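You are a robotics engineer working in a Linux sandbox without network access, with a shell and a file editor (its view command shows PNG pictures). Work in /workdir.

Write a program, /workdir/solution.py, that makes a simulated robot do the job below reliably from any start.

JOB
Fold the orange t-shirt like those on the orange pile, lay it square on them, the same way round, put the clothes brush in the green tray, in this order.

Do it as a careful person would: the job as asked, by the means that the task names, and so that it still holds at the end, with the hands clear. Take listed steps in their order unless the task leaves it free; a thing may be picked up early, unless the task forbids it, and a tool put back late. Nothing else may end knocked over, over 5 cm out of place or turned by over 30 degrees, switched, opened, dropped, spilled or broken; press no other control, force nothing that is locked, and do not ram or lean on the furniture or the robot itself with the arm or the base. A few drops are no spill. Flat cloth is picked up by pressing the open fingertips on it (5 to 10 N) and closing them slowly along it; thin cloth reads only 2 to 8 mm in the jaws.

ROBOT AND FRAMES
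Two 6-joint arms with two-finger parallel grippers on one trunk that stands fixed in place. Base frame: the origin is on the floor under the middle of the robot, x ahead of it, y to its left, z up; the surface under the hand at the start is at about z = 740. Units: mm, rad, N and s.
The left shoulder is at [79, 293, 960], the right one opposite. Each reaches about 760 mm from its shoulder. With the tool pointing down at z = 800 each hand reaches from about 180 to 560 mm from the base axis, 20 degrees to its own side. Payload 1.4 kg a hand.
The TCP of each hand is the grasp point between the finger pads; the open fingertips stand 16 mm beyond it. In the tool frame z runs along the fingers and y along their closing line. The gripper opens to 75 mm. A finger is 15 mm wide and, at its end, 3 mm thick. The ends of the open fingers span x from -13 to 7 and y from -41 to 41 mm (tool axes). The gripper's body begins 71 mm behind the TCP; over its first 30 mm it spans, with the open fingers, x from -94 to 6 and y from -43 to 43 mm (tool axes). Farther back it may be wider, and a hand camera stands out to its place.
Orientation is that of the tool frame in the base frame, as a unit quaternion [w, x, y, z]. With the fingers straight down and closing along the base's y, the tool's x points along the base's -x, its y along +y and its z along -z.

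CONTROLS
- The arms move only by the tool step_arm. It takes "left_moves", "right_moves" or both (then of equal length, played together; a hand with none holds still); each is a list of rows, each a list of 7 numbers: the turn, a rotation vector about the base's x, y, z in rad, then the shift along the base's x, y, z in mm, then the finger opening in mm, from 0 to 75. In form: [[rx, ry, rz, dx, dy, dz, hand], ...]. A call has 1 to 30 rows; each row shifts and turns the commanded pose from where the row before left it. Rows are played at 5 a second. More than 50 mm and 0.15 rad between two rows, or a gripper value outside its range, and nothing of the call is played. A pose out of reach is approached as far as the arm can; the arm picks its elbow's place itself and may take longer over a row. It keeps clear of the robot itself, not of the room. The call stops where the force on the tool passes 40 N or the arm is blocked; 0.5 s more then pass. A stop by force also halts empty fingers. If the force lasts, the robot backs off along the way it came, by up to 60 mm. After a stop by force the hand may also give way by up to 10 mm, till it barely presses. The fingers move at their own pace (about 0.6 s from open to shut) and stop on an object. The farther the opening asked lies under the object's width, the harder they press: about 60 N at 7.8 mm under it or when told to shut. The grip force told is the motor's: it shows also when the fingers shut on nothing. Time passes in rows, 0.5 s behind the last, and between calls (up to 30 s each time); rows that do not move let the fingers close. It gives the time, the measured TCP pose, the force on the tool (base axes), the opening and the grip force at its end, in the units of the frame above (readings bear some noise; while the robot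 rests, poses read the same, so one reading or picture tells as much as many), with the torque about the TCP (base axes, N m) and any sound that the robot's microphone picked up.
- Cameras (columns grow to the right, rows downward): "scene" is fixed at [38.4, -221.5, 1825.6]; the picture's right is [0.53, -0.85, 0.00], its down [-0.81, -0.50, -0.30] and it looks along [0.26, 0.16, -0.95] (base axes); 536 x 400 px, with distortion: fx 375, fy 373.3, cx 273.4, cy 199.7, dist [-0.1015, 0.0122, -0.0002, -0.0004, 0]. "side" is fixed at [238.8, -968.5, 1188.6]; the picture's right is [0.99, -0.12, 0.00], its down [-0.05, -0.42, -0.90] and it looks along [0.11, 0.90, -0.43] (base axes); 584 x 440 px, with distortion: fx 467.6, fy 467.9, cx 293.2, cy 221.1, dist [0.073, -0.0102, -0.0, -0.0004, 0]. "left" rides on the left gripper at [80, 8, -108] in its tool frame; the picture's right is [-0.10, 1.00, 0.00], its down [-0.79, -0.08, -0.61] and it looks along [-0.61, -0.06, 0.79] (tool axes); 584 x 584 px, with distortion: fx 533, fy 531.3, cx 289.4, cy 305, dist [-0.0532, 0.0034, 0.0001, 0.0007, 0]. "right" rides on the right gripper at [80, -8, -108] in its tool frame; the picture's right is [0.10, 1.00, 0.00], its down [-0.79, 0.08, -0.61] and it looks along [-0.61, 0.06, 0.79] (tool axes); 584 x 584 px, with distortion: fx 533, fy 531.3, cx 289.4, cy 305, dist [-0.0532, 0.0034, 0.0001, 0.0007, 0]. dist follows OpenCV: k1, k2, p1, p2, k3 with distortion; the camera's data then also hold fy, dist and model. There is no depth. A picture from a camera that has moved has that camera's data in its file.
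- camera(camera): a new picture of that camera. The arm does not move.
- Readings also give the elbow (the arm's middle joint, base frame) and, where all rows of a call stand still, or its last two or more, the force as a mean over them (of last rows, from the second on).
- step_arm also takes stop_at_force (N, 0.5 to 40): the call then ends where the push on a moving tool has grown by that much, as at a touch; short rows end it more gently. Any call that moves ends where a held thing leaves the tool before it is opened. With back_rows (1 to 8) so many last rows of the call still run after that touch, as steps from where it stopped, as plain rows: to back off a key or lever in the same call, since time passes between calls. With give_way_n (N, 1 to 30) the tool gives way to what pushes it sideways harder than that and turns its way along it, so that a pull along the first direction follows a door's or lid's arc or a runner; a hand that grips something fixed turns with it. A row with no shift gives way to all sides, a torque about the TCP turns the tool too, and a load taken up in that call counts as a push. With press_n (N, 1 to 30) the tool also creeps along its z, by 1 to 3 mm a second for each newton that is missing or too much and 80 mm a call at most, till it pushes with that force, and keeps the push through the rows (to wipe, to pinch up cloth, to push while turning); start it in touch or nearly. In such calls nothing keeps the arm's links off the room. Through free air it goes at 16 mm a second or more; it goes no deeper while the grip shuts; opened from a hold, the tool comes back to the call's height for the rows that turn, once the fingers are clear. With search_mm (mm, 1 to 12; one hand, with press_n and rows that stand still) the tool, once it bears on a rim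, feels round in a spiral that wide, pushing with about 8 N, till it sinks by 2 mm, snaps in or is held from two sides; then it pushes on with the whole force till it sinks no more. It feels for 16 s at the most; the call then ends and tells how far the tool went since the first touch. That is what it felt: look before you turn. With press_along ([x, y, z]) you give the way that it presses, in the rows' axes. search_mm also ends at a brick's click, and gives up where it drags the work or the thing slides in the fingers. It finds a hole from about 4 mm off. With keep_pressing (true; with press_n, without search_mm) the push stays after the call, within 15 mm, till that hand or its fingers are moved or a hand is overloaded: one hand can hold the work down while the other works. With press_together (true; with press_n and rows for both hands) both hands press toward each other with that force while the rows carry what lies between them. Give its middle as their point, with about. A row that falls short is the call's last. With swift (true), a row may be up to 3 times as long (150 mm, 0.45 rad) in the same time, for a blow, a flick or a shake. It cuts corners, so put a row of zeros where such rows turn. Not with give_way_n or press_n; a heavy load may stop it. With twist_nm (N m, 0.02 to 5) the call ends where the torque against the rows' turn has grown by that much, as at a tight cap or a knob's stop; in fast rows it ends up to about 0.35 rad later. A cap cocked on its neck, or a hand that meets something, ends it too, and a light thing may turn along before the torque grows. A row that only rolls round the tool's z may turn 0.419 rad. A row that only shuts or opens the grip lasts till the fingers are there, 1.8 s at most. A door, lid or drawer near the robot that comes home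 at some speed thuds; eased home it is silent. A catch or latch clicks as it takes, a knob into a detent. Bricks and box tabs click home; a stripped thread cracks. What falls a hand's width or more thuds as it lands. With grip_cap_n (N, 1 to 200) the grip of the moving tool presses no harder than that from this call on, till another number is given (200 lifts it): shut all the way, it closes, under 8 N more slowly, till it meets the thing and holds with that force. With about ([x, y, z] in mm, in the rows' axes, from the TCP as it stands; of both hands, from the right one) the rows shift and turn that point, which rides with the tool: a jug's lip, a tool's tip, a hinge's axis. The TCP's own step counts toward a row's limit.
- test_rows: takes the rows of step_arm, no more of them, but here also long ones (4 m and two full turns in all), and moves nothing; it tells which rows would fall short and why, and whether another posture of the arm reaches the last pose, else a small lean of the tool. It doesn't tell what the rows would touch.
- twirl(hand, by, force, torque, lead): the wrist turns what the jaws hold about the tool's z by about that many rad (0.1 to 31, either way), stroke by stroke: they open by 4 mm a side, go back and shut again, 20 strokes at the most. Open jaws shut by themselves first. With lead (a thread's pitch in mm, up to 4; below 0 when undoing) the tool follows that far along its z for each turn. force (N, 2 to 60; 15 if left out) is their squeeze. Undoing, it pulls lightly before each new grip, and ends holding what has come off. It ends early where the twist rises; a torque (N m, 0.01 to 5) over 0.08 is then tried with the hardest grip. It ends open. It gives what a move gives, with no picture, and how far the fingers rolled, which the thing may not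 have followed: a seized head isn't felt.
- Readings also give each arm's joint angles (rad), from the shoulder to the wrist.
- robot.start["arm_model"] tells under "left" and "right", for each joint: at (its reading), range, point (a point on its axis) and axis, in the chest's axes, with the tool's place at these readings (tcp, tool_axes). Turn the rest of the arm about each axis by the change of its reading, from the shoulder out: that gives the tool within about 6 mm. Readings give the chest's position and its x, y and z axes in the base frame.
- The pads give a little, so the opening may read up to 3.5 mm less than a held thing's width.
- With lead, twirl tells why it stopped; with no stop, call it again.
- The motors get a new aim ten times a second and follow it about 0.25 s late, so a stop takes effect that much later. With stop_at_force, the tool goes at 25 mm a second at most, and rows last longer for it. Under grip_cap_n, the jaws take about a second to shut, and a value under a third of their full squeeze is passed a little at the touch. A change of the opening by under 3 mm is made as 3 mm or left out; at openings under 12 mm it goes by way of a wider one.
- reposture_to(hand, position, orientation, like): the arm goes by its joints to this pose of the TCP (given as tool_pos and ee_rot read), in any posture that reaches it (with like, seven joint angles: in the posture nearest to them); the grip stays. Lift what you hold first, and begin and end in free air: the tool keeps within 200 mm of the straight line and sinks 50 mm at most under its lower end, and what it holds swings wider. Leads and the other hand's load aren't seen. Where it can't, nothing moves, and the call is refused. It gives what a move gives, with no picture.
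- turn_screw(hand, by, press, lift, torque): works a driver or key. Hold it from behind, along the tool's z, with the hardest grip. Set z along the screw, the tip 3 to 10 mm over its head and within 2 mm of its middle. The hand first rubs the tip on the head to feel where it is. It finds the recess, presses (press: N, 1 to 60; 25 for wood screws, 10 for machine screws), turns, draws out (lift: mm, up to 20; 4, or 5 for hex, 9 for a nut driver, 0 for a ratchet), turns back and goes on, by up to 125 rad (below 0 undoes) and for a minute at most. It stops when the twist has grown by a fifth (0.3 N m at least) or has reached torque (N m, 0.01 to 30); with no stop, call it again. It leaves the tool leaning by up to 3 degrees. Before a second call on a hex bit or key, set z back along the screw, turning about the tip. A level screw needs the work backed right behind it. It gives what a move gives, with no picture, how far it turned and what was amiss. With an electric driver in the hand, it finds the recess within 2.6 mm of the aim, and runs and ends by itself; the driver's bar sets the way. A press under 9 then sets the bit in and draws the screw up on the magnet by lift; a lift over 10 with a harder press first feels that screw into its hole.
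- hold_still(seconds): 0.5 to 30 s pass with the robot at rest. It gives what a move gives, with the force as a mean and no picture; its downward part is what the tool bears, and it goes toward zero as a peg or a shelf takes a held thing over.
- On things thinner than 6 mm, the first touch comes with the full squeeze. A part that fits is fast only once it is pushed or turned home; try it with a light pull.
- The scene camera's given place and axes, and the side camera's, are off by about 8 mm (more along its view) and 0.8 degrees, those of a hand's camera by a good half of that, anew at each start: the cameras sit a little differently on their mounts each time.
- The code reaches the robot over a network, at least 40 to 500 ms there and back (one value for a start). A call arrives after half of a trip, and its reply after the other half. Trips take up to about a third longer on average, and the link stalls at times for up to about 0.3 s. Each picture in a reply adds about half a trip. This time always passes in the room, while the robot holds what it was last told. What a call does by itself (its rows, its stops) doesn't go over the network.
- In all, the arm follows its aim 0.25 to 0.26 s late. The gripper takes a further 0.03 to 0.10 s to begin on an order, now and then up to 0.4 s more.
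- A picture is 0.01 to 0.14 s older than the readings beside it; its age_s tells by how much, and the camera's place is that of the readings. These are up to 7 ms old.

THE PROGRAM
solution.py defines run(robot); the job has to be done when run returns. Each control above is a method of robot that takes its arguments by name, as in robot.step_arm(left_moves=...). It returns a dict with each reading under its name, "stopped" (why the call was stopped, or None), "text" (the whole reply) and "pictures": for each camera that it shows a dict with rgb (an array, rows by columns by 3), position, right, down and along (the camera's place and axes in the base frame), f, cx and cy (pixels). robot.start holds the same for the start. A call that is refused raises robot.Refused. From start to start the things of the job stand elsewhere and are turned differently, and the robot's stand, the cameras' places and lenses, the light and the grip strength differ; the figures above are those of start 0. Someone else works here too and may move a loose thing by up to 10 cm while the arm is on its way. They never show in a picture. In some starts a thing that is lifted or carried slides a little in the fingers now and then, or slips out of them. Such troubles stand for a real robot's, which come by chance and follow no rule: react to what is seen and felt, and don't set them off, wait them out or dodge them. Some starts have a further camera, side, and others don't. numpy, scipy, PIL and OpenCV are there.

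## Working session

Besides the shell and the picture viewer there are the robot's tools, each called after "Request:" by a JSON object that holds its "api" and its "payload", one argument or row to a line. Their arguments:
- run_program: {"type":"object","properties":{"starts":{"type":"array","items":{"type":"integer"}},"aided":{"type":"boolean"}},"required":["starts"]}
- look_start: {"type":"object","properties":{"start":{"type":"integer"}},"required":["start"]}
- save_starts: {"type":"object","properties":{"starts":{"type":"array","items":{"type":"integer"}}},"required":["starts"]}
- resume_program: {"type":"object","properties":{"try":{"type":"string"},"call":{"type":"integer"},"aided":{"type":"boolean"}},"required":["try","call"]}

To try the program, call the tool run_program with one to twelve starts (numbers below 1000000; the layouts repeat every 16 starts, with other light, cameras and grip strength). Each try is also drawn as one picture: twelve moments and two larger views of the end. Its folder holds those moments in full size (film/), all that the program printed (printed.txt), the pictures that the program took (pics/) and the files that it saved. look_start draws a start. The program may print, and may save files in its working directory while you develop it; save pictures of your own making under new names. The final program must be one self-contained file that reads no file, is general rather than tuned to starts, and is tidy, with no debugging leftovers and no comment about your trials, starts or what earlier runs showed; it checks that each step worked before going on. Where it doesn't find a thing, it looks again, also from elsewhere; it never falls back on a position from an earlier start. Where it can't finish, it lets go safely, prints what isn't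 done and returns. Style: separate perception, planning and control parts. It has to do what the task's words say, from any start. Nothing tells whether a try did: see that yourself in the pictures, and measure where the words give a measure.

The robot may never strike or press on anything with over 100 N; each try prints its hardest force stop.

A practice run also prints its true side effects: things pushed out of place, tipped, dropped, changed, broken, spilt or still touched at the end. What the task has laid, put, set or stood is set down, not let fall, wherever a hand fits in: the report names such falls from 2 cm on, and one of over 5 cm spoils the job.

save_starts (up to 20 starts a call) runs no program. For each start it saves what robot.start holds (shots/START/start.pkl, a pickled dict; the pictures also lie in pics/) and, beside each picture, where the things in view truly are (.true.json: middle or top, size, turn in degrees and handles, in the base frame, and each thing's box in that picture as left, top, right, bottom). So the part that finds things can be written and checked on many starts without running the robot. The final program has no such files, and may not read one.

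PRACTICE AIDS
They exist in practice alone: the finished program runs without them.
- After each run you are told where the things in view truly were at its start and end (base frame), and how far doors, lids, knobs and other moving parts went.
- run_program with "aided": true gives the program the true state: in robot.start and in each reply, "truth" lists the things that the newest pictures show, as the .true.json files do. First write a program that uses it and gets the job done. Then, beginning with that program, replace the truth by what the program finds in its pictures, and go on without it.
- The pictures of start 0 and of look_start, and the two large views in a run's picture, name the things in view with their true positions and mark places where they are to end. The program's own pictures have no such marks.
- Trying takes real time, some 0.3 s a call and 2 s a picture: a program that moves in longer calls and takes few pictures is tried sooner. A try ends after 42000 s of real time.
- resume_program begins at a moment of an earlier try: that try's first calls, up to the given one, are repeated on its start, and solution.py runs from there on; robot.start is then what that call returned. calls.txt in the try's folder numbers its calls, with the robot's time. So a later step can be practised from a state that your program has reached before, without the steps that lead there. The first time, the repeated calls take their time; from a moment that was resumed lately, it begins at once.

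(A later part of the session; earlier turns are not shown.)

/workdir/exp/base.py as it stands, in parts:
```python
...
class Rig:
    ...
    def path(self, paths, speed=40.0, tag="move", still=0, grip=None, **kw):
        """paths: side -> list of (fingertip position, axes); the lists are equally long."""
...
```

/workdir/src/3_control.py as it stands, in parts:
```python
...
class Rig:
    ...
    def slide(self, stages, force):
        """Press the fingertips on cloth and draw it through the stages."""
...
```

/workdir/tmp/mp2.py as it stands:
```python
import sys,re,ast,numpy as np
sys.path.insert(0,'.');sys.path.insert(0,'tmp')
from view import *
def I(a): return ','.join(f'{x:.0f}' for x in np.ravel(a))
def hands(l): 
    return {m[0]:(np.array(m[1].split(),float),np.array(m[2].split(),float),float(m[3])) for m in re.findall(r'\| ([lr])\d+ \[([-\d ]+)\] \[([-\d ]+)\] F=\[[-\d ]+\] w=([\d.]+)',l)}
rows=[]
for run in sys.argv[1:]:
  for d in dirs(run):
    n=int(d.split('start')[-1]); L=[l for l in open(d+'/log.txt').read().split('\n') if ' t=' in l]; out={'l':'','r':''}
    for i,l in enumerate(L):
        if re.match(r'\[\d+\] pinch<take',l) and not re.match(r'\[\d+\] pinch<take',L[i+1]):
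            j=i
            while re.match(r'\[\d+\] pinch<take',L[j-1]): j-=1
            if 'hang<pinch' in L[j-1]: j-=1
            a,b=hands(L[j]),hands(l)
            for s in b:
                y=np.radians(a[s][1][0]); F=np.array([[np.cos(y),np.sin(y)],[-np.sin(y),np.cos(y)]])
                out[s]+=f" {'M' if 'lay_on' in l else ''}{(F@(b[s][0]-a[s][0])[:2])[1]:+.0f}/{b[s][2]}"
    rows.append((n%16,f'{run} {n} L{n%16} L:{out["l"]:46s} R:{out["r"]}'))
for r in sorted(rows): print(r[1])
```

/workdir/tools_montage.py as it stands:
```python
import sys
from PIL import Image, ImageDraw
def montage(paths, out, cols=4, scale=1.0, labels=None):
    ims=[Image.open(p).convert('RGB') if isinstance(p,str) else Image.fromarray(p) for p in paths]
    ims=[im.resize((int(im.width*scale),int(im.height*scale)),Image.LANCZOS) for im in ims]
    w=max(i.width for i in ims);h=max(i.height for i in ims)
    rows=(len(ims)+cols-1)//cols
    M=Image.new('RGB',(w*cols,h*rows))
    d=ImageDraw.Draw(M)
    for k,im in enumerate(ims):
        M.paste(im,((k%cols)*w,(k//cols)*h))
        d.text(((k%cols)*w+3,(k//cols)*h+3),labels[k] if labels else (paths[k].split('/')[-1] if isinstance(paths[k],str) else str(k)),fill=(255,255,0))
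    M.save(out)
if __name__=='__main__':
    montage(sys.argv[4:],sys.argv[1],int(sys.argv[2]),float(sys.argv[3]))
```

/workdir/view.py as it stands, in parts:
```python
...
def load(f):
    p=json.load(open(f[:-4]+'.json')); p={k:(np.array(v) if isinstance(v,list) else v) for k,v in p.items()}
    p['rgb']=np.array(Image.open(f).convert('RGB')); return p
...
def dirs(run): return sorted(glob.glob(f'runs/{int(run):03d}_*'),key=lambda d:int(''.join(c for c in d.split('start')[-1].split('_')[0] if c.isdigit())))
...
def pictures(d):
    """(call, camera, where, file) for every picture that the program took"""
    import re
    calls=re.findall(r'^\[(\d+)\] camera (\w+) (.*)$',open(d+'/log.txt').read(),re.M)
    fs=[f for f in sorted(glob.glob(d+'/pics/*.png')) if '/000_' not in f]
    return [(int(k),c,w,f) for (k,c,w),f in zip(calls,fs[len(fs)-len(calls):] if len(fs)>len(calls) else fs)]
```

```bash
cd /workdir; python3 an.py 025 | grep -v "o1.0\|o0.7 *$\|o0.69 *$\|o0.7[12] *$" | cut -c1-230; python3 tmp/mp2.py 025; python3 tmp/br.py 025 | cut -c1-200; grep -h "tray offset" runs/025*/log.txt | tr '\n' ' '; S=240 C=8 python3 pk.py 025
```

```text
== 81 calr z776 12,-3 
   -98d 387x296 hem -201,146,-196,21 cuff 108,86,104,230 neck 182,5 z768 o0.69 P 4.6/4.6 z741/742 
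   -95d 384x151 hem -200,18,-191,-17 cuff 106,47,110,-58 neck 179,7 z764 o0.5 
   -22d 387x152 hem -197,23,-189,-14 cuff 113,48,114,-54 neck 185,8 z761 o0.51 | pile e=-5,-10 0d 185x166 z773 STOP(pinch) STOP(pinch) P 7.3/7.4 z747/743 
   collar [-4.5 -9. ] true 88,-11 o0.25 
   collar [-1.5  9. ] true 92,2 o0.25 
   collar [-1.5 -6. ] true 92,-7 o0.25 overhang 19 MOVED 
   END c -3,-4 neck 93,-9 hem 97,42,94,-41 zh 791,788,790,797 top 813 o0.27 corners 83,91 -84,76 -88,-75 69,-101
== 82 calr z776 -9,12 
   -100d 387x300 hem -197,149,-193,9 cuff 104,79,107,229 neck 182,4 z765 o0.7 P 4.0/4.2 z742/742 
   -98d 385x150 hem -196,23,-192,-14 cuff 100,48,105,-51 neck 184,-0 z764 o0.48 
   -24d 385x151 hem -196,24,-191,-14 cuff 105,48,106,-50 neck 183,-0 z763 o0.49 | pile e=-4,-15 -0d 186x166 z773 STOP(pinch) P 6.0/7.0 z741/750 
   collar [ -1.5 -15. ] true 85,-16 o0.24 
   collar [-3.  3.] true 83,2 o0.23 NOTE(left hand out of reach, approached as f) overhang 27 
   END c -7,2 neck 83,3 hem 92,79,94,-25 zh 782,788,785,798 top 819 o0.25 corners 78,108 -93,64 -85,-64 85,-80
== 83 calr z776 -4,8 
   -90d 381x200 hem -159,115,-180,-9 cuff 115,-23,153,141 neck 187,-79 z770 o0.67 
   -100d 383x295 hem -187,149,-185,24 cuff 107,64,115,232 neck 188,22 z770 o0.67 P 2.9/5.7 z736/748 
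   -99d 383x154 hem -186,15,-185,-26 cuff 112,38,128,-62 neck 191,10 z764 o0.5 
   -13d 380x164 hem -190,24,-182,-51 cuff 109,27,115,-72 neck 184,-8 z769 o0.5 | pile e=-1,1 -0d 180x170 z774 P 6.7/7.4 z744/752 
   collar [ 1.5 13.5] true 81,7 o0.24 
   collar [-3.   1.5] true 77,-0 o0.25 overhang 20 
   END c -16,1 neck 77,1 hem 84,70,69,-28 zh 788,788,793,803 top 816 o0.28 corners 68,98 -96,79 -98,-75 65,-84
== 84 calr z774 6,46 
   -93d 390x296 hem -194,148,-198,25 cuff 106,84,113,222 neck 178,-10 z762 o0.69 P 6.1/3.4 z742/741 
   -91d 386x146 hem -191,12,-201,-24 cuff 91,55,120,-40 neck 179,-11 z766 o0.47 
   -15d 391x148 hem -184,21,-196,-23 cuff 99,57,123,-35 neck 184,-9 z766 o0.48 | pile e=-10,-13 -0d 183x168 z771 STOP(pinch) P 7.6/6.5 z749/744 
   collar [  3. -39.] true 79,-36 o0.23 
   collar [ -4.5 -33. ] true 67,-32 o0.23 NOTE(right hand out of reach, approached as ) 
   collar [  0.  -34.5] true 76,-34 o0.24 NOTE(right hand out of reach, approached as ) 
   collar [  0.  -28.5] true 75,-37 o0.24 overhang 41 STOP(carry_brush) 
   END c -14,-10 neck 72,-33 hem 41,-30,62,-88 zh 790,785,798,797 top 824 o0.26 corners 75,76 -89,78 -85,-59 77,-82
== 85 calr z776 5,20 
   -96d 387x300 hem -191,148,-186,28 cuff 110,81,115,228 neck 188,-1 z763 o0.7 STOP(pinch) P 3.2/3.4 z741/740 
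   -96d 386x153 hem -195,34,-189,-16 cuff 99,48,113,-48 neck 185,-2 z767 o0.49 
   -24d 386x158 hem -195,43,-193,-21 cuff 100,47,111,-50 neck 184,-3 z764 o0.5 | pile e=-3,-7 0d 188x168 z773 P 7.0/7.0 z740/744 
   collar [-15.    7.5] true 74,8 o0.23 NOTE(right hand out of reach, approached as ) 
   collar [-3.  0.] true 87,1 o0.24 overhang 16 
   END c -3,-4 neck 87,1 hem 93,70,92,-35 zh 787,789,786,794 top 817 o0.27 corners 78,97 -90,61 -92,-79 82,-94
== 86 calr z774 9,-4 
   -92d 393x298 hem -189,156,-198,22 cuff 99,75,113,232 neck 184,5 z762 o0.71 P 4.5/1.2 z738/738 P 3.3 z738 
   -91d 392x154 hem -195,19,-200,-40 cuff 83,44,104,-44 neck 182,12 z768 o0.48 
   -16d 389x168 hem -187,40,-191,-51 cuff 87,45,110,-43 neck 188,14 z772 o0.5 | pile e=-6,3 -0d 186x175 z771 STOP(pinch) P 5.7/6.6 z746/735 
   collar [1.5 7.5] true 86,6 o0.28 
   collar [-7.5  9. ] true 75,7 o0.27 
   collar [-1.5 -4.5] true 80,-4 o0.28 overhang 25 
   END c -16,1 neck 81,-4 hem 70,77,74,-29 zh 785,786,789,798 top 817 o0.31 corners -88,83 -96,-74 53,-112 58,105
== 87 calr z775 16,5 
   -97d 385x295 hem -193,148,-192,7 cuff 110,91,108,228 neck 184,1 z760 o0.69 P 3.0/3.0 z737/743 
   -95d 383x152 hem -187,8,-193,-36 cuff 105,-7,124,-45 neck 186,-2 z766 o0.5 
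   -27d 380x169 hem -192,36,-192,-48 cuff 102,-4,122,-43 neck 184,-1 z768 o0.53 | pile e=-5,-2 1d 187x166 z772 P 6.4/6.1 z746/738 
   collar [-22.5   7.5] true 69,15 o0.25 
   collar [-4.5  7.5] true 88,12 o0.26 
   collar [-3.  -1.5] true 90,5 o0.25 overhang 15 
   END c -6,-1 neck 90,6 hem 80,62,94,-42 zh 789,788,795,799 top 816 o0.28 corners 71,92 -90,73 -75,-89 90,-81
== 93 calr z774 10,-9 
   -94d 382x297 hem -200,145,-196,16 cuff 108,82,104,226 neck 179,1 z762 o0.69 P 3.9/3.9 z741/741 
   -93d 383x144 hem -200,20,-199,-13 cuff 100,54,109,-37 neck 177,-0 z770 o0.47 
   -25d 387x149 hem -196,35,-195,-10 cuff 110,53,111,-35 neck 183,1 z768 o0.48 | pile e=-9,-6 0d 187x168 z771 P 7.4/6.6 z743/732 
   collar [-6.  0.] true 82,3 o0.24 overhang 14 
   END c -10,-1 neck 83,4 hem 74,28,78,-44 zh 787,786,794,795 top 814 o0.27 corners 77,87 -100,76 -95,-71 81,-80
== 94 calr z776 -7,-9 
   -94d 386x297 hem -199,153,-197,27 cuff 101,90,106,229 neck 180,1 z762 o0.7 P 2.9/4.3 z742/743 
   -90d 385x147 hem -196,20,-202,-25 cuff 89,48,113,-58 neck 178,-2 z766 o0.48 NOTE(the left forearm leant on something, up) NOTE(the left forearm leant on something, up) NOTE(right hand out of reach, approached as ) 
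   -26d 386x150 hem -191,30,-197,-23 cuff 99,48,116,-58 neck 184,-2 z764 o0.49 | pile e=-9,-10 0d 185x169 z773 P 7.4/7.3 z745/742 
   collar [ -7.5 -12. ] true 81,-11 o0.24 
   collar [ 1.5 -3. ] true 90,-5 o0.25 overhang 15 
   END c -2,2 neck 90,-4 hem 96,45,96,-63 zh 787,786,789,797 top 818 o0.27 corners 87,87 -75,84 -89,-58 83,-93
== 95 calr z776 2,2 
   -100d 388x298 hem -192,150,-192,25 cuff 104,93,109,231 neck 190,6 z766 o0.69 P 3.6/3.2 z741/741 
   -96d 384x153 hem -183,7,-189,-25 cuff 109,43,127,-56 neck 189,4 z764 o0.49 
   -28d 385x154 hem -189,7,-193,-32 cuff 109,41,125,-59 neck 187,-0 z764 o0.51 | pile e=-4,-13 1d 186x166 z773 STOP(pinch) P 7.6/7.6 z747/751 
   collar [  1.5 -12. ] true 92,-21 o0.25 
   collar [-3.  6.] true 85,-2 o0.25 overhang 25 
   END c -6,3 neck 85,-2 hem 89,57,88,-40 zh 786,788,786,790 top 817 o0.27 corners -88,68 -87,-72 64,-95 75,101
== 99 calr z777 8,2 
   -100d 383x297 hem -189,153,-189,13 cuff 99,88,115,231 neck 190,10 z767 o0.69 STOP(pinch) P 3.0/2.4 z736/749 P 3.3 z748 
   -98d 379x146 hem -186,19,-185,-2 cuff 101,56,120,-40 neck 187,13 z768 o0.46 
   -24d 380x158 hem -189,32,-182,-24 cuff 104,46,111,-51 neck 184,-6 z771 o0.49 | pile e=2,3 1d 186x165 z774 STOP(pinch) P 6.6/6.9 z743/753 
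   collar [-6.  10.5] true 82,19 o0.24 
   collar [-3.  3.] true 83,13 o0.24 overhang 28 STOP(take_brush) 
   END c -10,15 neck 83,13 hem 70,80,94,-7 zh 785,786,791,802 top 819 o0.27 corners 66,105 -102,75 -86,-56 72,-80
== 103 calr z776 3,-6 
   -97d 387x297 hem -190,149,-194,3 cuff 105,73,118,225 neck 188,-5 z760 o0.71 P 4.5/3.6 z737/743 
   -95d 386x146 hem -188,17,-192,-19 cuff 104,43,129,-27 neck 185,-9 z768 o0.48 
   -25d 380x156 hem -191,38,-191,-25 cuff 105,44,127,-25 neck 178,-12 z769 o0.5 | pile e=-5,-3 -0d 185x170 z773 STOP(pinch) P 6.7/7.0 z747/737 
   collar [-3.   4.5] true 81,8 o0.26 overhang 17 
   END c -16,2 neck 82,9 hem 64,69,82,-41 zh 787,786,785,794 top 814 o0.28 corners 61,99 -112,65 -98,-81 85,-75
025 81 L1 L: +8/3.2 +5/4.6 M+5/7.3                         R: -3/3.6 +6/4.6 M-11/7.4
025 82 L2 L: +5/4.5 +0/4.0 M+11/6.0                        R: -6/4.5 +2/4.2 M-6/7.0
025 83 L3 L: -2/2.9 -5/2.9 M-1/6.7                         R: -4/3.2 +5/5.7 M-5/7.4
025 99 L3 L: -4/2.4 -3/3.0 -2/3.0 M-0/6.6                  R: -7/3.3 +3/2.4 +8/3.3 M-2/6.9
025 84 L4 L: +7/3.0 +7/6.1 M+3/7.6                         R: -4/3.4 +6/3.4 M-9/6.5
025 85 L5 L: -5/4.9 -3/3.2 M+1/7.0                         R: -3/4.1 +2/3.4 M-8/7.0
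025 86 L6 L: +1/3.0 -2/4.5 M-4/5.7                         R: -5/3.3 +7/1.2 +5/3.3 M-9/6.6
025 103 L7 L: -6/3.6 -3/4.5 M+3/6.7                         R: -0/4.1 +7/3.6 M-7/7.0
025 87 L7 L: -3/3.0 -0/3.0 M+3/6.4                         R: -1/4.0 +6/3.0 M-7/6.1
025 93 L13 L: +2/3.9 -0/3.9 M-4/7.4                         R: +3/2.7 +6/3.9 M-10/6.6
025 94 L14 L: +8/4.3 +3/2.9 M-3/7.4                         R: -0/4.3 +6/4.3 M-7/7.3
025 95 L15 L: +5/3.6 +3/3.6 M+8/7.6                         R: -7/3.2 -3/3.2 M-6/7.6
025 81 brush-tray -17,9 z759 yaw88 seen-tray -6,-4 hand-brush 12,-1 z 757.0 0 5 0 biasR -0,-5 
025 82 brush-tray -4,-1 z759 yaw-90 seen-tray -2,-8 hand-brush 1,-4 z 752.0 0 0 0 biasR 2,-8 
025 83 brush-tray -17,3 z759 yaw-84 seen-tray -2,5 hand-brush 8,0 z 748.0  0 20  0 biasR 6,2 
025 84 brush-tray -7,0 z759 yaw-92 seen-tray -8,-10 hand-brush 0,-2 z 753.0  0 10  0 biasR -2,-8  stopped in row 4 (left hand): [425 390 853] [87  5  0] F=[3 0 1]
025 85 brush-tray -1,-1 z759 yaw-91 seen-tray -2,-3 hand-brush -1,-2 z 752.0 0 0 0 biasR 2,0 
025 86 brush-tray 4,1 z759 yaw96 seen-tray -2,8 hand-brush -7,5 z 751.0 0 5 0 biasR 2,8 
025 87 brush-tray -6,1 z759 yaw89 seen-tray -5,4 hand-brush 0,1 z 752.0 0 0 0 biasR 0,8 
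025 93 brush-tray -3,-1 z759 yaw-91 seen-tray -10,1 hand-brush -4,4 z 753.0 0 0 0 biasR -3,6 
025 94 brush-tray 1,0 z759 yaw90 seen-tray -5,-4 hand-brush -5,3 z 752.0 1 0 0 biasR -2,-1 
025 95 brush-tray -2,-1 z759 yaw-90 seen-tray -2,-7 hand-brush 0,-8 z 752.0 0 0 0 biasR 1,-5 
025 99 brush-tray -8,4 z759 yaw-85 seen-tray 2,10 hand-brush 6,1 z 748.0  0 20  0 biasR 5,3  stopped in row 5 (left hand): [469 550 768] [52  5 -1] F=[-6 -3  3]
025 103 brush-tray -1,-1 z759 yaw89 seen-tray -3,3 hand-brush -3,2 z 751.0 0 0 0 biasR 0,8 
   > tray offset 4.5    > tray offset -1.5    > tray offset -3.75    > tray offset -6.75    > tray offset -0.75    > tray offset 0.0    > tray offset 2.25    > tray offset 5.625    > tray offset 5.25    > tray offset 9.0    > tray offset 5.25    > tray offset -6.75    > tray offset -3.0 
```

View /workdir/tmp/a.png

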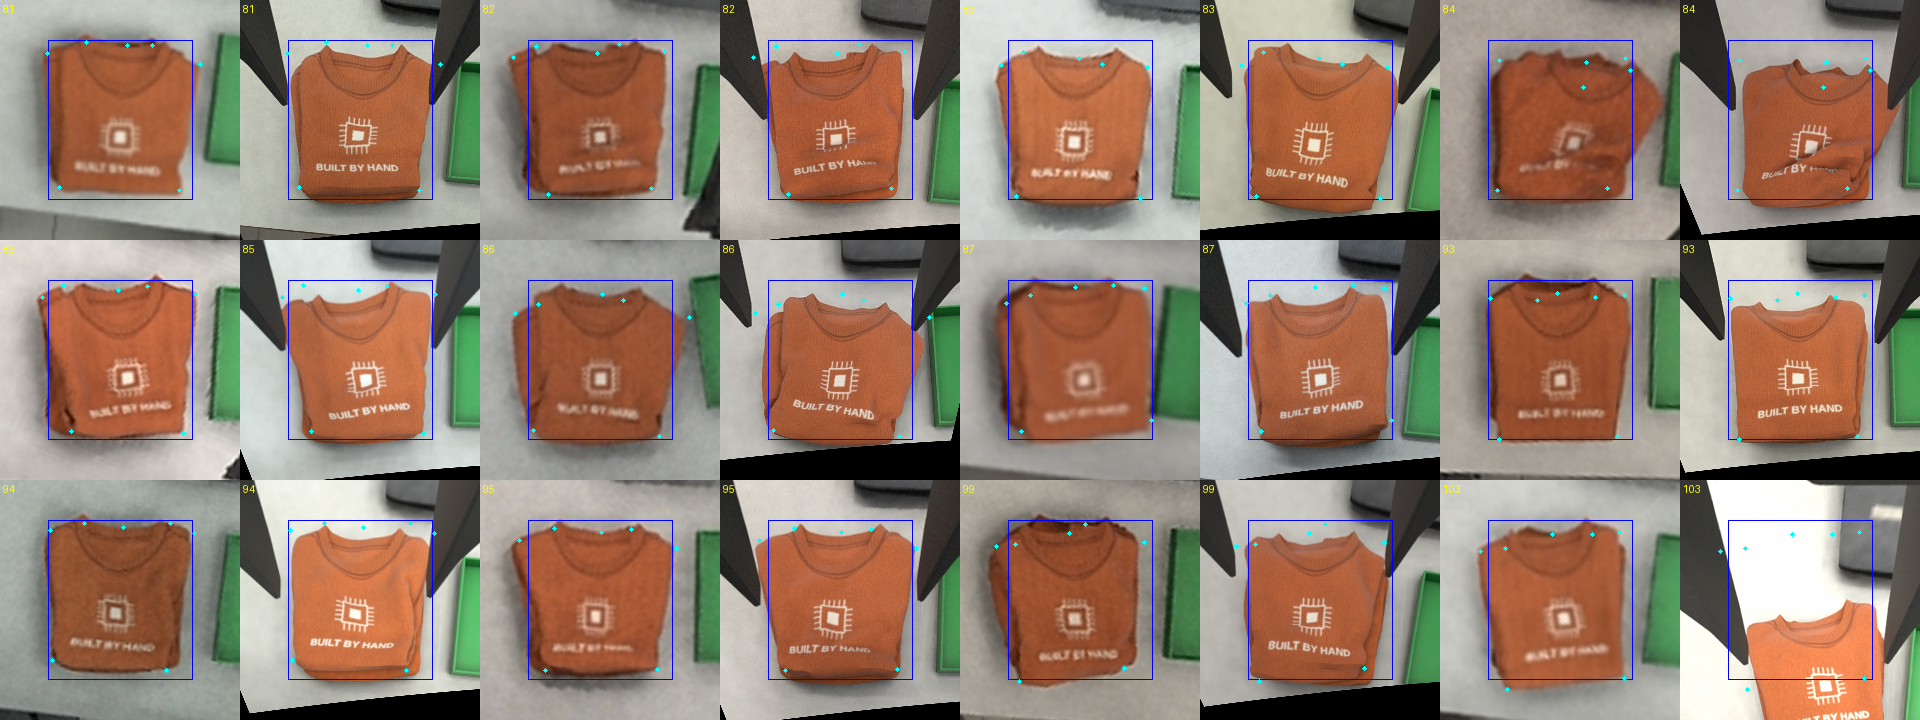

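```bash
cd /workdir
grep -l "leant" runs/*/log.txt; grep -B3 -A3 "leant" runs/025_start94/log.txt | grep -v "^{" | cut -c1-260; echo; grep "lay_on\|NOTE\|> collar" runs/025_start84/log.txt | grep -v camera | cut -c1-220; echo; sed -n '/find_brush<stow/,$p' runs/025_start81/log.txt | grep -v "^{" | cut -c1-170 | tail -52
```

```text
runs/007_start32/log.txt
runs/009_start48/log.txt
runs/025_start94/log.txt
[60] grip<press<slide<slide<stack_shirt t=159.5 cpu=0.0 | l7 [413 266 745] [-90  10   0] F=[-4  0  7] w=74.6 | r7 [412  27 747] [ 6 10  0] F=[-1  0  6] w=0.0
[61] grip<press<slide<slide<stack_shirt t=161.0 cpu=0.0 | l3 [413 266 745] [-90  10   0] F=[-5  0  7] w=74.6 | r3 [412  27 747] [ 6 10  0] F=[-1  1  7] w=0.0
[62] slide<slide<stack_shirt t=167.2 cpu=0.0 | l26 [240 179 745] [-21 -22   0] F=[-2  3  5] w=74.8 | r26 [478  81 748] [74 20 -3] F=[4 1 5] w=0.0
      NOTE the left forearm leant on something, up to 15 N
[63] rise<slide<slide<stack_shirt t=168.7 cpu=0.0 | l3 [240 179 811] [-21 -22   0] F=[ 0  0 -1] w=74.8 | r3 [484  88 811] [76 24 -5] F=[ 0 -2 -3] w=0.0
      NOTE the left forearm leant on something, up to 6 N
[64] travel<find_garment<slide<stack_shirt t=170.0 cpu=0.0 | l21 [241 177 864] [-21 -22   0] F=[ 0 -1 -2] w=74.8 | r21 [483  90 846] [76 26 -5] F=[-1 -2 -2] w=0.0
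      NOTE right hand out of reach, approached as far as the arm can: row 2 (row 2: the arm would meet the other arm; short by 20.0 mm and 0.017 rad)
[65] travel<find_garment<slide<stack_shirt t=174.8 cpu=0.0 | l19 [262 334 961] [10  5  0] F=[-2  0 -2] w=74.8 | r19 [ 225 -418  961] [-35   5   0] F=[-1  1 -2] w=0.0

[67] hang<travel<approach<take<lay_on_pile<inspec t=181.6 cpu=0.2 | l22 [532  43 778] [-105   34    2] F=[-9  3  1] w=74.9 | r22 [511 -37 781] [75 34  1] F=[0 1 2] w=74.9
[69] hang<pinch<take<lay_on_pile<inspect<stack_sh t=183.3 cpu=0.1 | l1 [534  45 754] [-106   34    3] F=[-7  3  3] w=74.9 | r1 [512 -35 753] [75 34  1] F=[0 1 2] w=74.9
[70] pinch<take<lay_on_pile<inspect<stack_shirt t=186.6 cpu=0.0 STOP=stopped in row 8 (left hand): the held thing left the tool; the commanded pose is now the  | l19 [537  38 753] [-105   37    4] F=[-6  3  4] w=46.0 | r
[71] pinch<take<lay_on_pile<inspect<stack_shirt t=194.9 cpu=0.0 | l13 [535  38 749] [-105   41    4] F=[-4  3 17] w=7.6 | r13 [524 -25 744] [76 42 -4] F=[-4 -4 16] w=6.5
[72] hang<unload<lay_on_pile<inspect<stack_shirt t=196.3 cpu=0.0 | l2 [536  46 756] [-105   38    4] F=[ 7 -1  0] w=7.6 | r2 [512 -36 750] [75 38 -2] F=[-1  0  0] w=6.5
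[73] haul<lay_on_pile<inspect<stack_shirt t=200.1 cpu=0.1 | l14 [532  49 997] [-103   58   14] F=[-9 -1 -3] w=7.2 | r14 [506 -42 994] [75 58  0] F=[-1  3 -3] w=6.5
[74] haul<lay_on_pile<inspect<stack_shirt t=206.3 cpu=0.7 | l23 [ 550 -309  998] [-58  97  64] F=[ 2 -2  1] w=7.2 | r23 [ 564 -399  997] [ 80  48 -26] F=[-5  4 -3] w=6.5
[75] haul<lay_on_pile<inspect<stack_shirt t=212.2 cpu=0.0 | l25 [ 400 -332  818] [-82  51  33] F=[ 2 -2  3] w=6.8 | r25 [ 411 -421  798] [84 34  8] F=[ 6 -3 -1] w=6.5
   > collar [  3. -39.]
[77] haul<lay_on_pile<inspect<stack_shirt t=218.8 cpu=0.8 | l22 [ 518 -329  988] [-61  96  65] F=[0 0 2] w=6.8 | r22 [ 550 -420  992] [ 80  44 -23] F=[ 5 -3  2] w=6.5
[78] haul<lay_on_pile<inspect<stack_shirt t=224.4 cpu=0.0 | l24 [ 389 -330  818] [-74  51  26] F=[-2  7  4] w=6.8 | r24 [ 415 -413  803] [91 31 14] F=[0 0 2] w=6.1
   > collar [ -4.5 -33. ]
[80] haul<lay_on_pile<inspect<stack_shirt t=230.0 cpu=0.8 | l20 [ 515 -327  969] [-67  87  64] F=[-6  7  2] w=6.8 | r20 [ 548 -420  969] [ 81  43 -19] F=[-2  2 -2] w=6.1
      NOTE right hand out of reach, approached as far as the arm can: row 16 (row 16: joint 4 at its end (1 is at the shoulder); short by 10.0 mm and 0.017 rad)
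[81] haul<lay_on_pile<inspect<stack_shirt t=235.5 cpu=0.0 | l23 [ 394 -329  818] [-74  52  28] F=[0 6 4] w=6.5 | r23 [ 416 -407  799] [90 32 14] F=[ 2 -2  2] w=6.1
   > collar [  0.  -34.5]
[83] haul<lay_on_pile<inspect<stack_shirt t=241.0 cpu=0.9 | l21 [ 485 -331  945] [-82  65  55] F=[ 2 -5  1] w=6.5 | r21 [ 515 -416  946] [ 81  42 -11] F=[ 6 -4  2] w=6.1
      NOTE right hand out of reach, approached as far as the arm can: row 15 (row 15: joint 4 at its end (1 is at the shoulder); short by 12.0 mm and 0.017 rad)
[84] haul<lay_on_pile<inspect<stack_shirt t=243.3 cpu=0.0 | l7 [ 516 -339  997] [-58 100  65] F=[-6  7  0] w=6.5 | r7 [ 547 -420  993] [ 80  43 -24] F=[ 5 -3  1] w=6.1
[85] haul<lay_on_pile<inspect<stack_shirt t=249.0 cpu=0.0 | l24 [ 389 -331  819] [-75  52  29] F=[-2  8  4] w=6.5 | r24 [ 413 -403  802] [90 33 15] F=[ 0 -1  1] w=5.3
   > collar [  0.  -28.5]
[87] grip<lay_on_pile<inspect<stack_shirt t=251.2 cpu=0.0 | l2 [ 384 -329  815] [-76  51  28] F=[-1  2  2] w=29.6 | r2 [ 410 -402  801] [91 33 15] F=[-4  2  1] w=30.0
[88] hang<lay_on_pile<inspect<stack_shirt t=253.1 cpu=0.0 | l5 [ 351 -310  873] [-78  47  19] F=[ 4 -8  1] w=29.6 | r5 [ 395 -430  874] [89 23  9] F=[ 4 -1  0] w=30.0
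[89] hang<travel<lay_on_pile<inspect<stack_shirt t=258.5 cpu=0.0 | l23 [262 338 961] [11  5  0] F=[-1 -2 -2] w=29.6 | r23 [ 228 -417  961] [-35   5   0] F=[-2  1 -2] w=30.0

   brush [493.0, -446.0, 805.0] 90.0 2
   > disturbed  False
[114] camera right hand_view<carry_brush<stow_brush
   brush [493.0, -446.0, 805.0] 90.0 2
   > tray offset -1.5
[115] carry_brush<stow_brush t=255.2 cpu=0.1 | r5 [ 450 -445  761] [0 0 0] F=[-3  0  4] w=37.5
[116] grip<press<carry_brush<stow_brush t=257.1 cpu=0.0 | r7 [ 449 -445  758] [0 0 0] F=[-3  2  4] w=37.5
[117] grip<press<carry_brush<stow_brush t=258.3 cpu=0.0 | r3 [ 449 -445  757] [0 0 0] F=[-3  1  3] w=37.5
[118] grip<carry_brush<stow_brush t=260.2 cpu=0.0 | r2 [ 450 -444  758] [0 0 0] F=[-1  0  0] w=51.5
[119] rise<carry_brush<stow_brush t=261.4 cpu=0.0 | r3 [ 448 -444  822] [0 0 0] F=[-3  1 -2] w=51.5
[120] travel<find_brush<stow_brush t=264.6 cpu=0.0 | l13 [258 335 959] [10  4  0] F=[ 3 -1  1] w=51.5 | r13 [ 265 -337  962] [-10   5   0] F=[ 3 -1  1] w=51.5
[121] camera scene find_brush<stow_brush
   brush [493.0, -444.0, 768.0] 89.0 9
   > find brush (491,-451,768 -4.4d 115x41)
[122] camera scene find_tray<stow_brush
   brush [493.0, -444.0, 768.0] 89.0 9
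   > find tray (450,-449,754 0.0d 168x86)
[123] travel<take_brush<carry_brush<stow_brush t=268.2 cpu=0.2 | r13 [ 464 -444  811] [-5  0  0] F=[2 0 1] w=75.0
[124] camera right hand_view<take_brush<carry_brush<stow_brush
   brush [493.0, -444.0, 768.0] 89.0 9
[125] take_brush<carry_brush<stow_brush t=269.3 cpu=0.0 | r2 [ 500 -444  785] [0 5 0] F=[ 4 -2  0] w=75.0
[126] take_brush<carry_brush<stow_brush t=271.2 cpu=0.0 | r5 [ 500 -446  758] [ 0  5 -1] F=[ 3  1 15] w=74.8
[127] grip<take_brush<carry_brush<stow_brush t=273.8 cpu=0.0 | r4 [ 501 -453  758] [ 0  5 -2] F=[-4  1 13] w=37.5
[128] carry_brush<stow_brush t=276.9 cpu=0.0 | r13 [ 452 -439  786] [0 6 2] F=[-1  1  2] w=37.5
[129] camera scene disturbed<carry_brush<stow_brush
   brush [442.0, -438.0, 794.0] 88.0 11
   > disturbed  True
[130] travel<find_tray<carry_brush<stow_brush t=280.6 cpu=0.0 | l15 [263 336 960] [10  5  0] F=[ 2 -1  1] w=51.5 | r15 [ 164 -475  957] [-60   5   1] F=[ 0 -1 -2] w=37.5
[131] camera scene find_tray<carry_brush<stow_brush
   brush [161.0, -468.0, 965.0] 28.0 10
   > find tray (450,-438,754 0.0d 168x88)
[132] carry_brush<stow_brush t=284.5 cpu=0.1 | r16 [ 450 -435  797] [0 5 0] F=[ 2  0 -1] w=37.5
[133] camera scene disturbed<carry_brush<stow_brush
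   brush [440.0, -435.0, 805.0] 89.0 9
   > disturbed  False
[134] camera right hand_view<carry_brush<stow_brush
   brush [439.0, -434.0, 805.0] 89.0 9
   > tray offset -3.75
[135] carry_brush<stow_brush t=286.7 cpu=0.0 | r5 [ 451 -437  759] [0 5 0] F=[0 0 2] w=37.5
[136] grip<press<carry_brush<stow_brush t=288.6 cpu=0.0 | r7 [ 451 -436  757] [0 5 0] F=[-2  0  3] w=37.5
[137] grip<press<carry_brush<stow_brush t=289.8 cpu=0.0 | r3 [ 450 -437  756] [0 5 0] F=[0 0 4] w=37.5
[138] grip<carry_brush<stow_brush t=291.4 cpu=0.0 | r2 [ 450 -437  757] [0 5 0] F=[0 0 0] w=51.5
[139] rise<carry_brush<stow_brush t=292.5 cpu=0.0 | r3 [ 451 -436  822] [0 5 0] F=[ 1  0 -2] w=51.5
[140] travel<find_brush<stow_brush t=295.6 cpu=0.0 | l13 [263 335 960] [10  5  0] F=[2 1 1] w=51.5 | r13 [ 263 -336  961] [-9  5  1] F=[2 0 1] w=51.5
[141] camera scene find_brush<stow_brush
   brush [438.0, -436.0, 759.0] 88.0 0
   > find brush (435,-439,768 0.0d 118x38)
[142] camera scene find_tray<stow_brush
   brush [438.0, -436.0, 759.0] 88.0 0
   > find tray (450,-439,754 0.0d 168x86)
[143] camera side 
   brush [438.0, -436.0, 759.0] 88.0 0
```

```bash
cd /workdir && sed -n '/find_brush<stow/,/^\[114\]/p' runs/025_start81/log.txt | grep -v "^{" | cut -c1-150 | tail -34; cat > tmp/hv.py <<'E'
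import sys,numpy as np,cv2
sys.path.insert(0,'.');sys.path.insert(0,'tmp')
from view import *
ims=[];lab=[]
for d in dirs(sys.argv[1]):
    n=d.split('start')[-1]
    if n not in sys.argv[2].split(','): continue
    for k,c,w,f in pictures(d):
        if c=='right' and 'brush' in w: ims.append(cv2.resize(load(f)['rgb'],(290,290))); lab.append(f'{n} {k}')
montage(ims,'tmp/a.png',6,1,lab)
E
python3 tmp/hv.py 025 81,83,85,93
```

```text
[124] camera right hand_view<take_brush<carry_brush<stow_brush
   brush [493.0, -444.0, 768.0] 89.0 9
[125] take_brush<carry_brush<stow_brush t=269.3 cpu=0.0 | r2 [ 500 -444  785] [0 5 0] F=[ 4 -2  0] w=75.0
[126] take_brush<carry_brush<stow_brush t=271.2 cpu=0.0 | r5 [ 500 -446  758] [ 0  5 -1] F=[ 3  1 15] w=74.8
[127] grip<take_brush<carry_brush<stow_brush t=273.8 cpu=0.0 | r4 [ 501 -453  758] [ 0  5 -2] F=[-4  1 13] w=37.5
[128] carry_brush<stow_brush t=276.9 cpu=0.0 | r13 [ 452 -439  786] [0 6 2] F=[-1  1  2] w=37.5
[129] camera scene disturbed<carry_brush<stow_brush
   brush [442.0, -438.0, 794.0] 88.0 11
   > disturbed  True
[130] travel<find_tray<carry_brush<stow_brush t=280.6 cpu=0.0 | l15 [263 336 960] [10  5  0] F=[ 2 -1  1] w=51.5 | r15 [ 164 -475  957] [-60   5   1] 
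[131] camera scene find_tray<carry_brush<stow_brush
   brush [161.0, -468.0, 965.0] 28.0 10
   > find tray (450,-438,754 0.0d 168x88)
[132] carry_brush<stow_brush t=284.5 cpu=0.1 | r16 [ 450 -435  797] [0 5 0] F=[ 2  0 -1] w=37.5
[133] camera scene disturbed<carry_brush<stow_brush
   brush [440.0, -435.0, 805.0] 89.0 9
   > disturbed  False
[134] camera right hand_view<carry_brush<stow_brush
   brush [439.0, -434.0, 805.0] 89.0 9
   > tray offset -3.75
[135] carry_brush<stow_brush t=286.7 cpu=0.0 | r5 [ 451 -437  759] [0 5 0] F=[0 0 2] w=37.5
[136] grip<press<carry_brush<stow_brush t=288.6 cpu=0.0 | r7 [ 451 -436  757] [0 5 0] F=[-2  0  3] w=37.5
[137] grip<press<carry_brush<stow_brush t=289.8 cpu=0.0 | r3 [ 450 -437  756] [0 5 0] F=[0 0 4] w=37.5
[138] grip<carry_brush<stow_brush t=291.4 cpu=0.0 | r2 [ 450 -437  757] [0 5 0] F=[0 0 0] w=51.5
[139] rise<carry_brush<stow_brush t=292.5 cpu=0.0 | r3 [ 451 -436  822] [0 5 0] F=[ 1  0 -2] w=51.5
[140] travel<find_brush<stow_brush t=295.6 cpu=0.0 | l13 [263 335 960] [10  5  0] F=[2 1 1] w=51.5 | r13 [ 263 -336  961] [-9  5  1] F=[2 0 1] w=51.5
[141] camera scene find_brush<stow_brush
   brush [438.0, -436.0, 759.0] 88.0 0
   > find brush (435,-439,768 0.0d 118x38)
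[142] camera scene find_tray<stow_brush
   brush [438.0, -436.0, 759.0] 88.0 0
   > find tray (450,-439,754 0.0d 168x86)
[143] camera side 
   brush [438.0, -436.0, 759.0] 88.0 0
```

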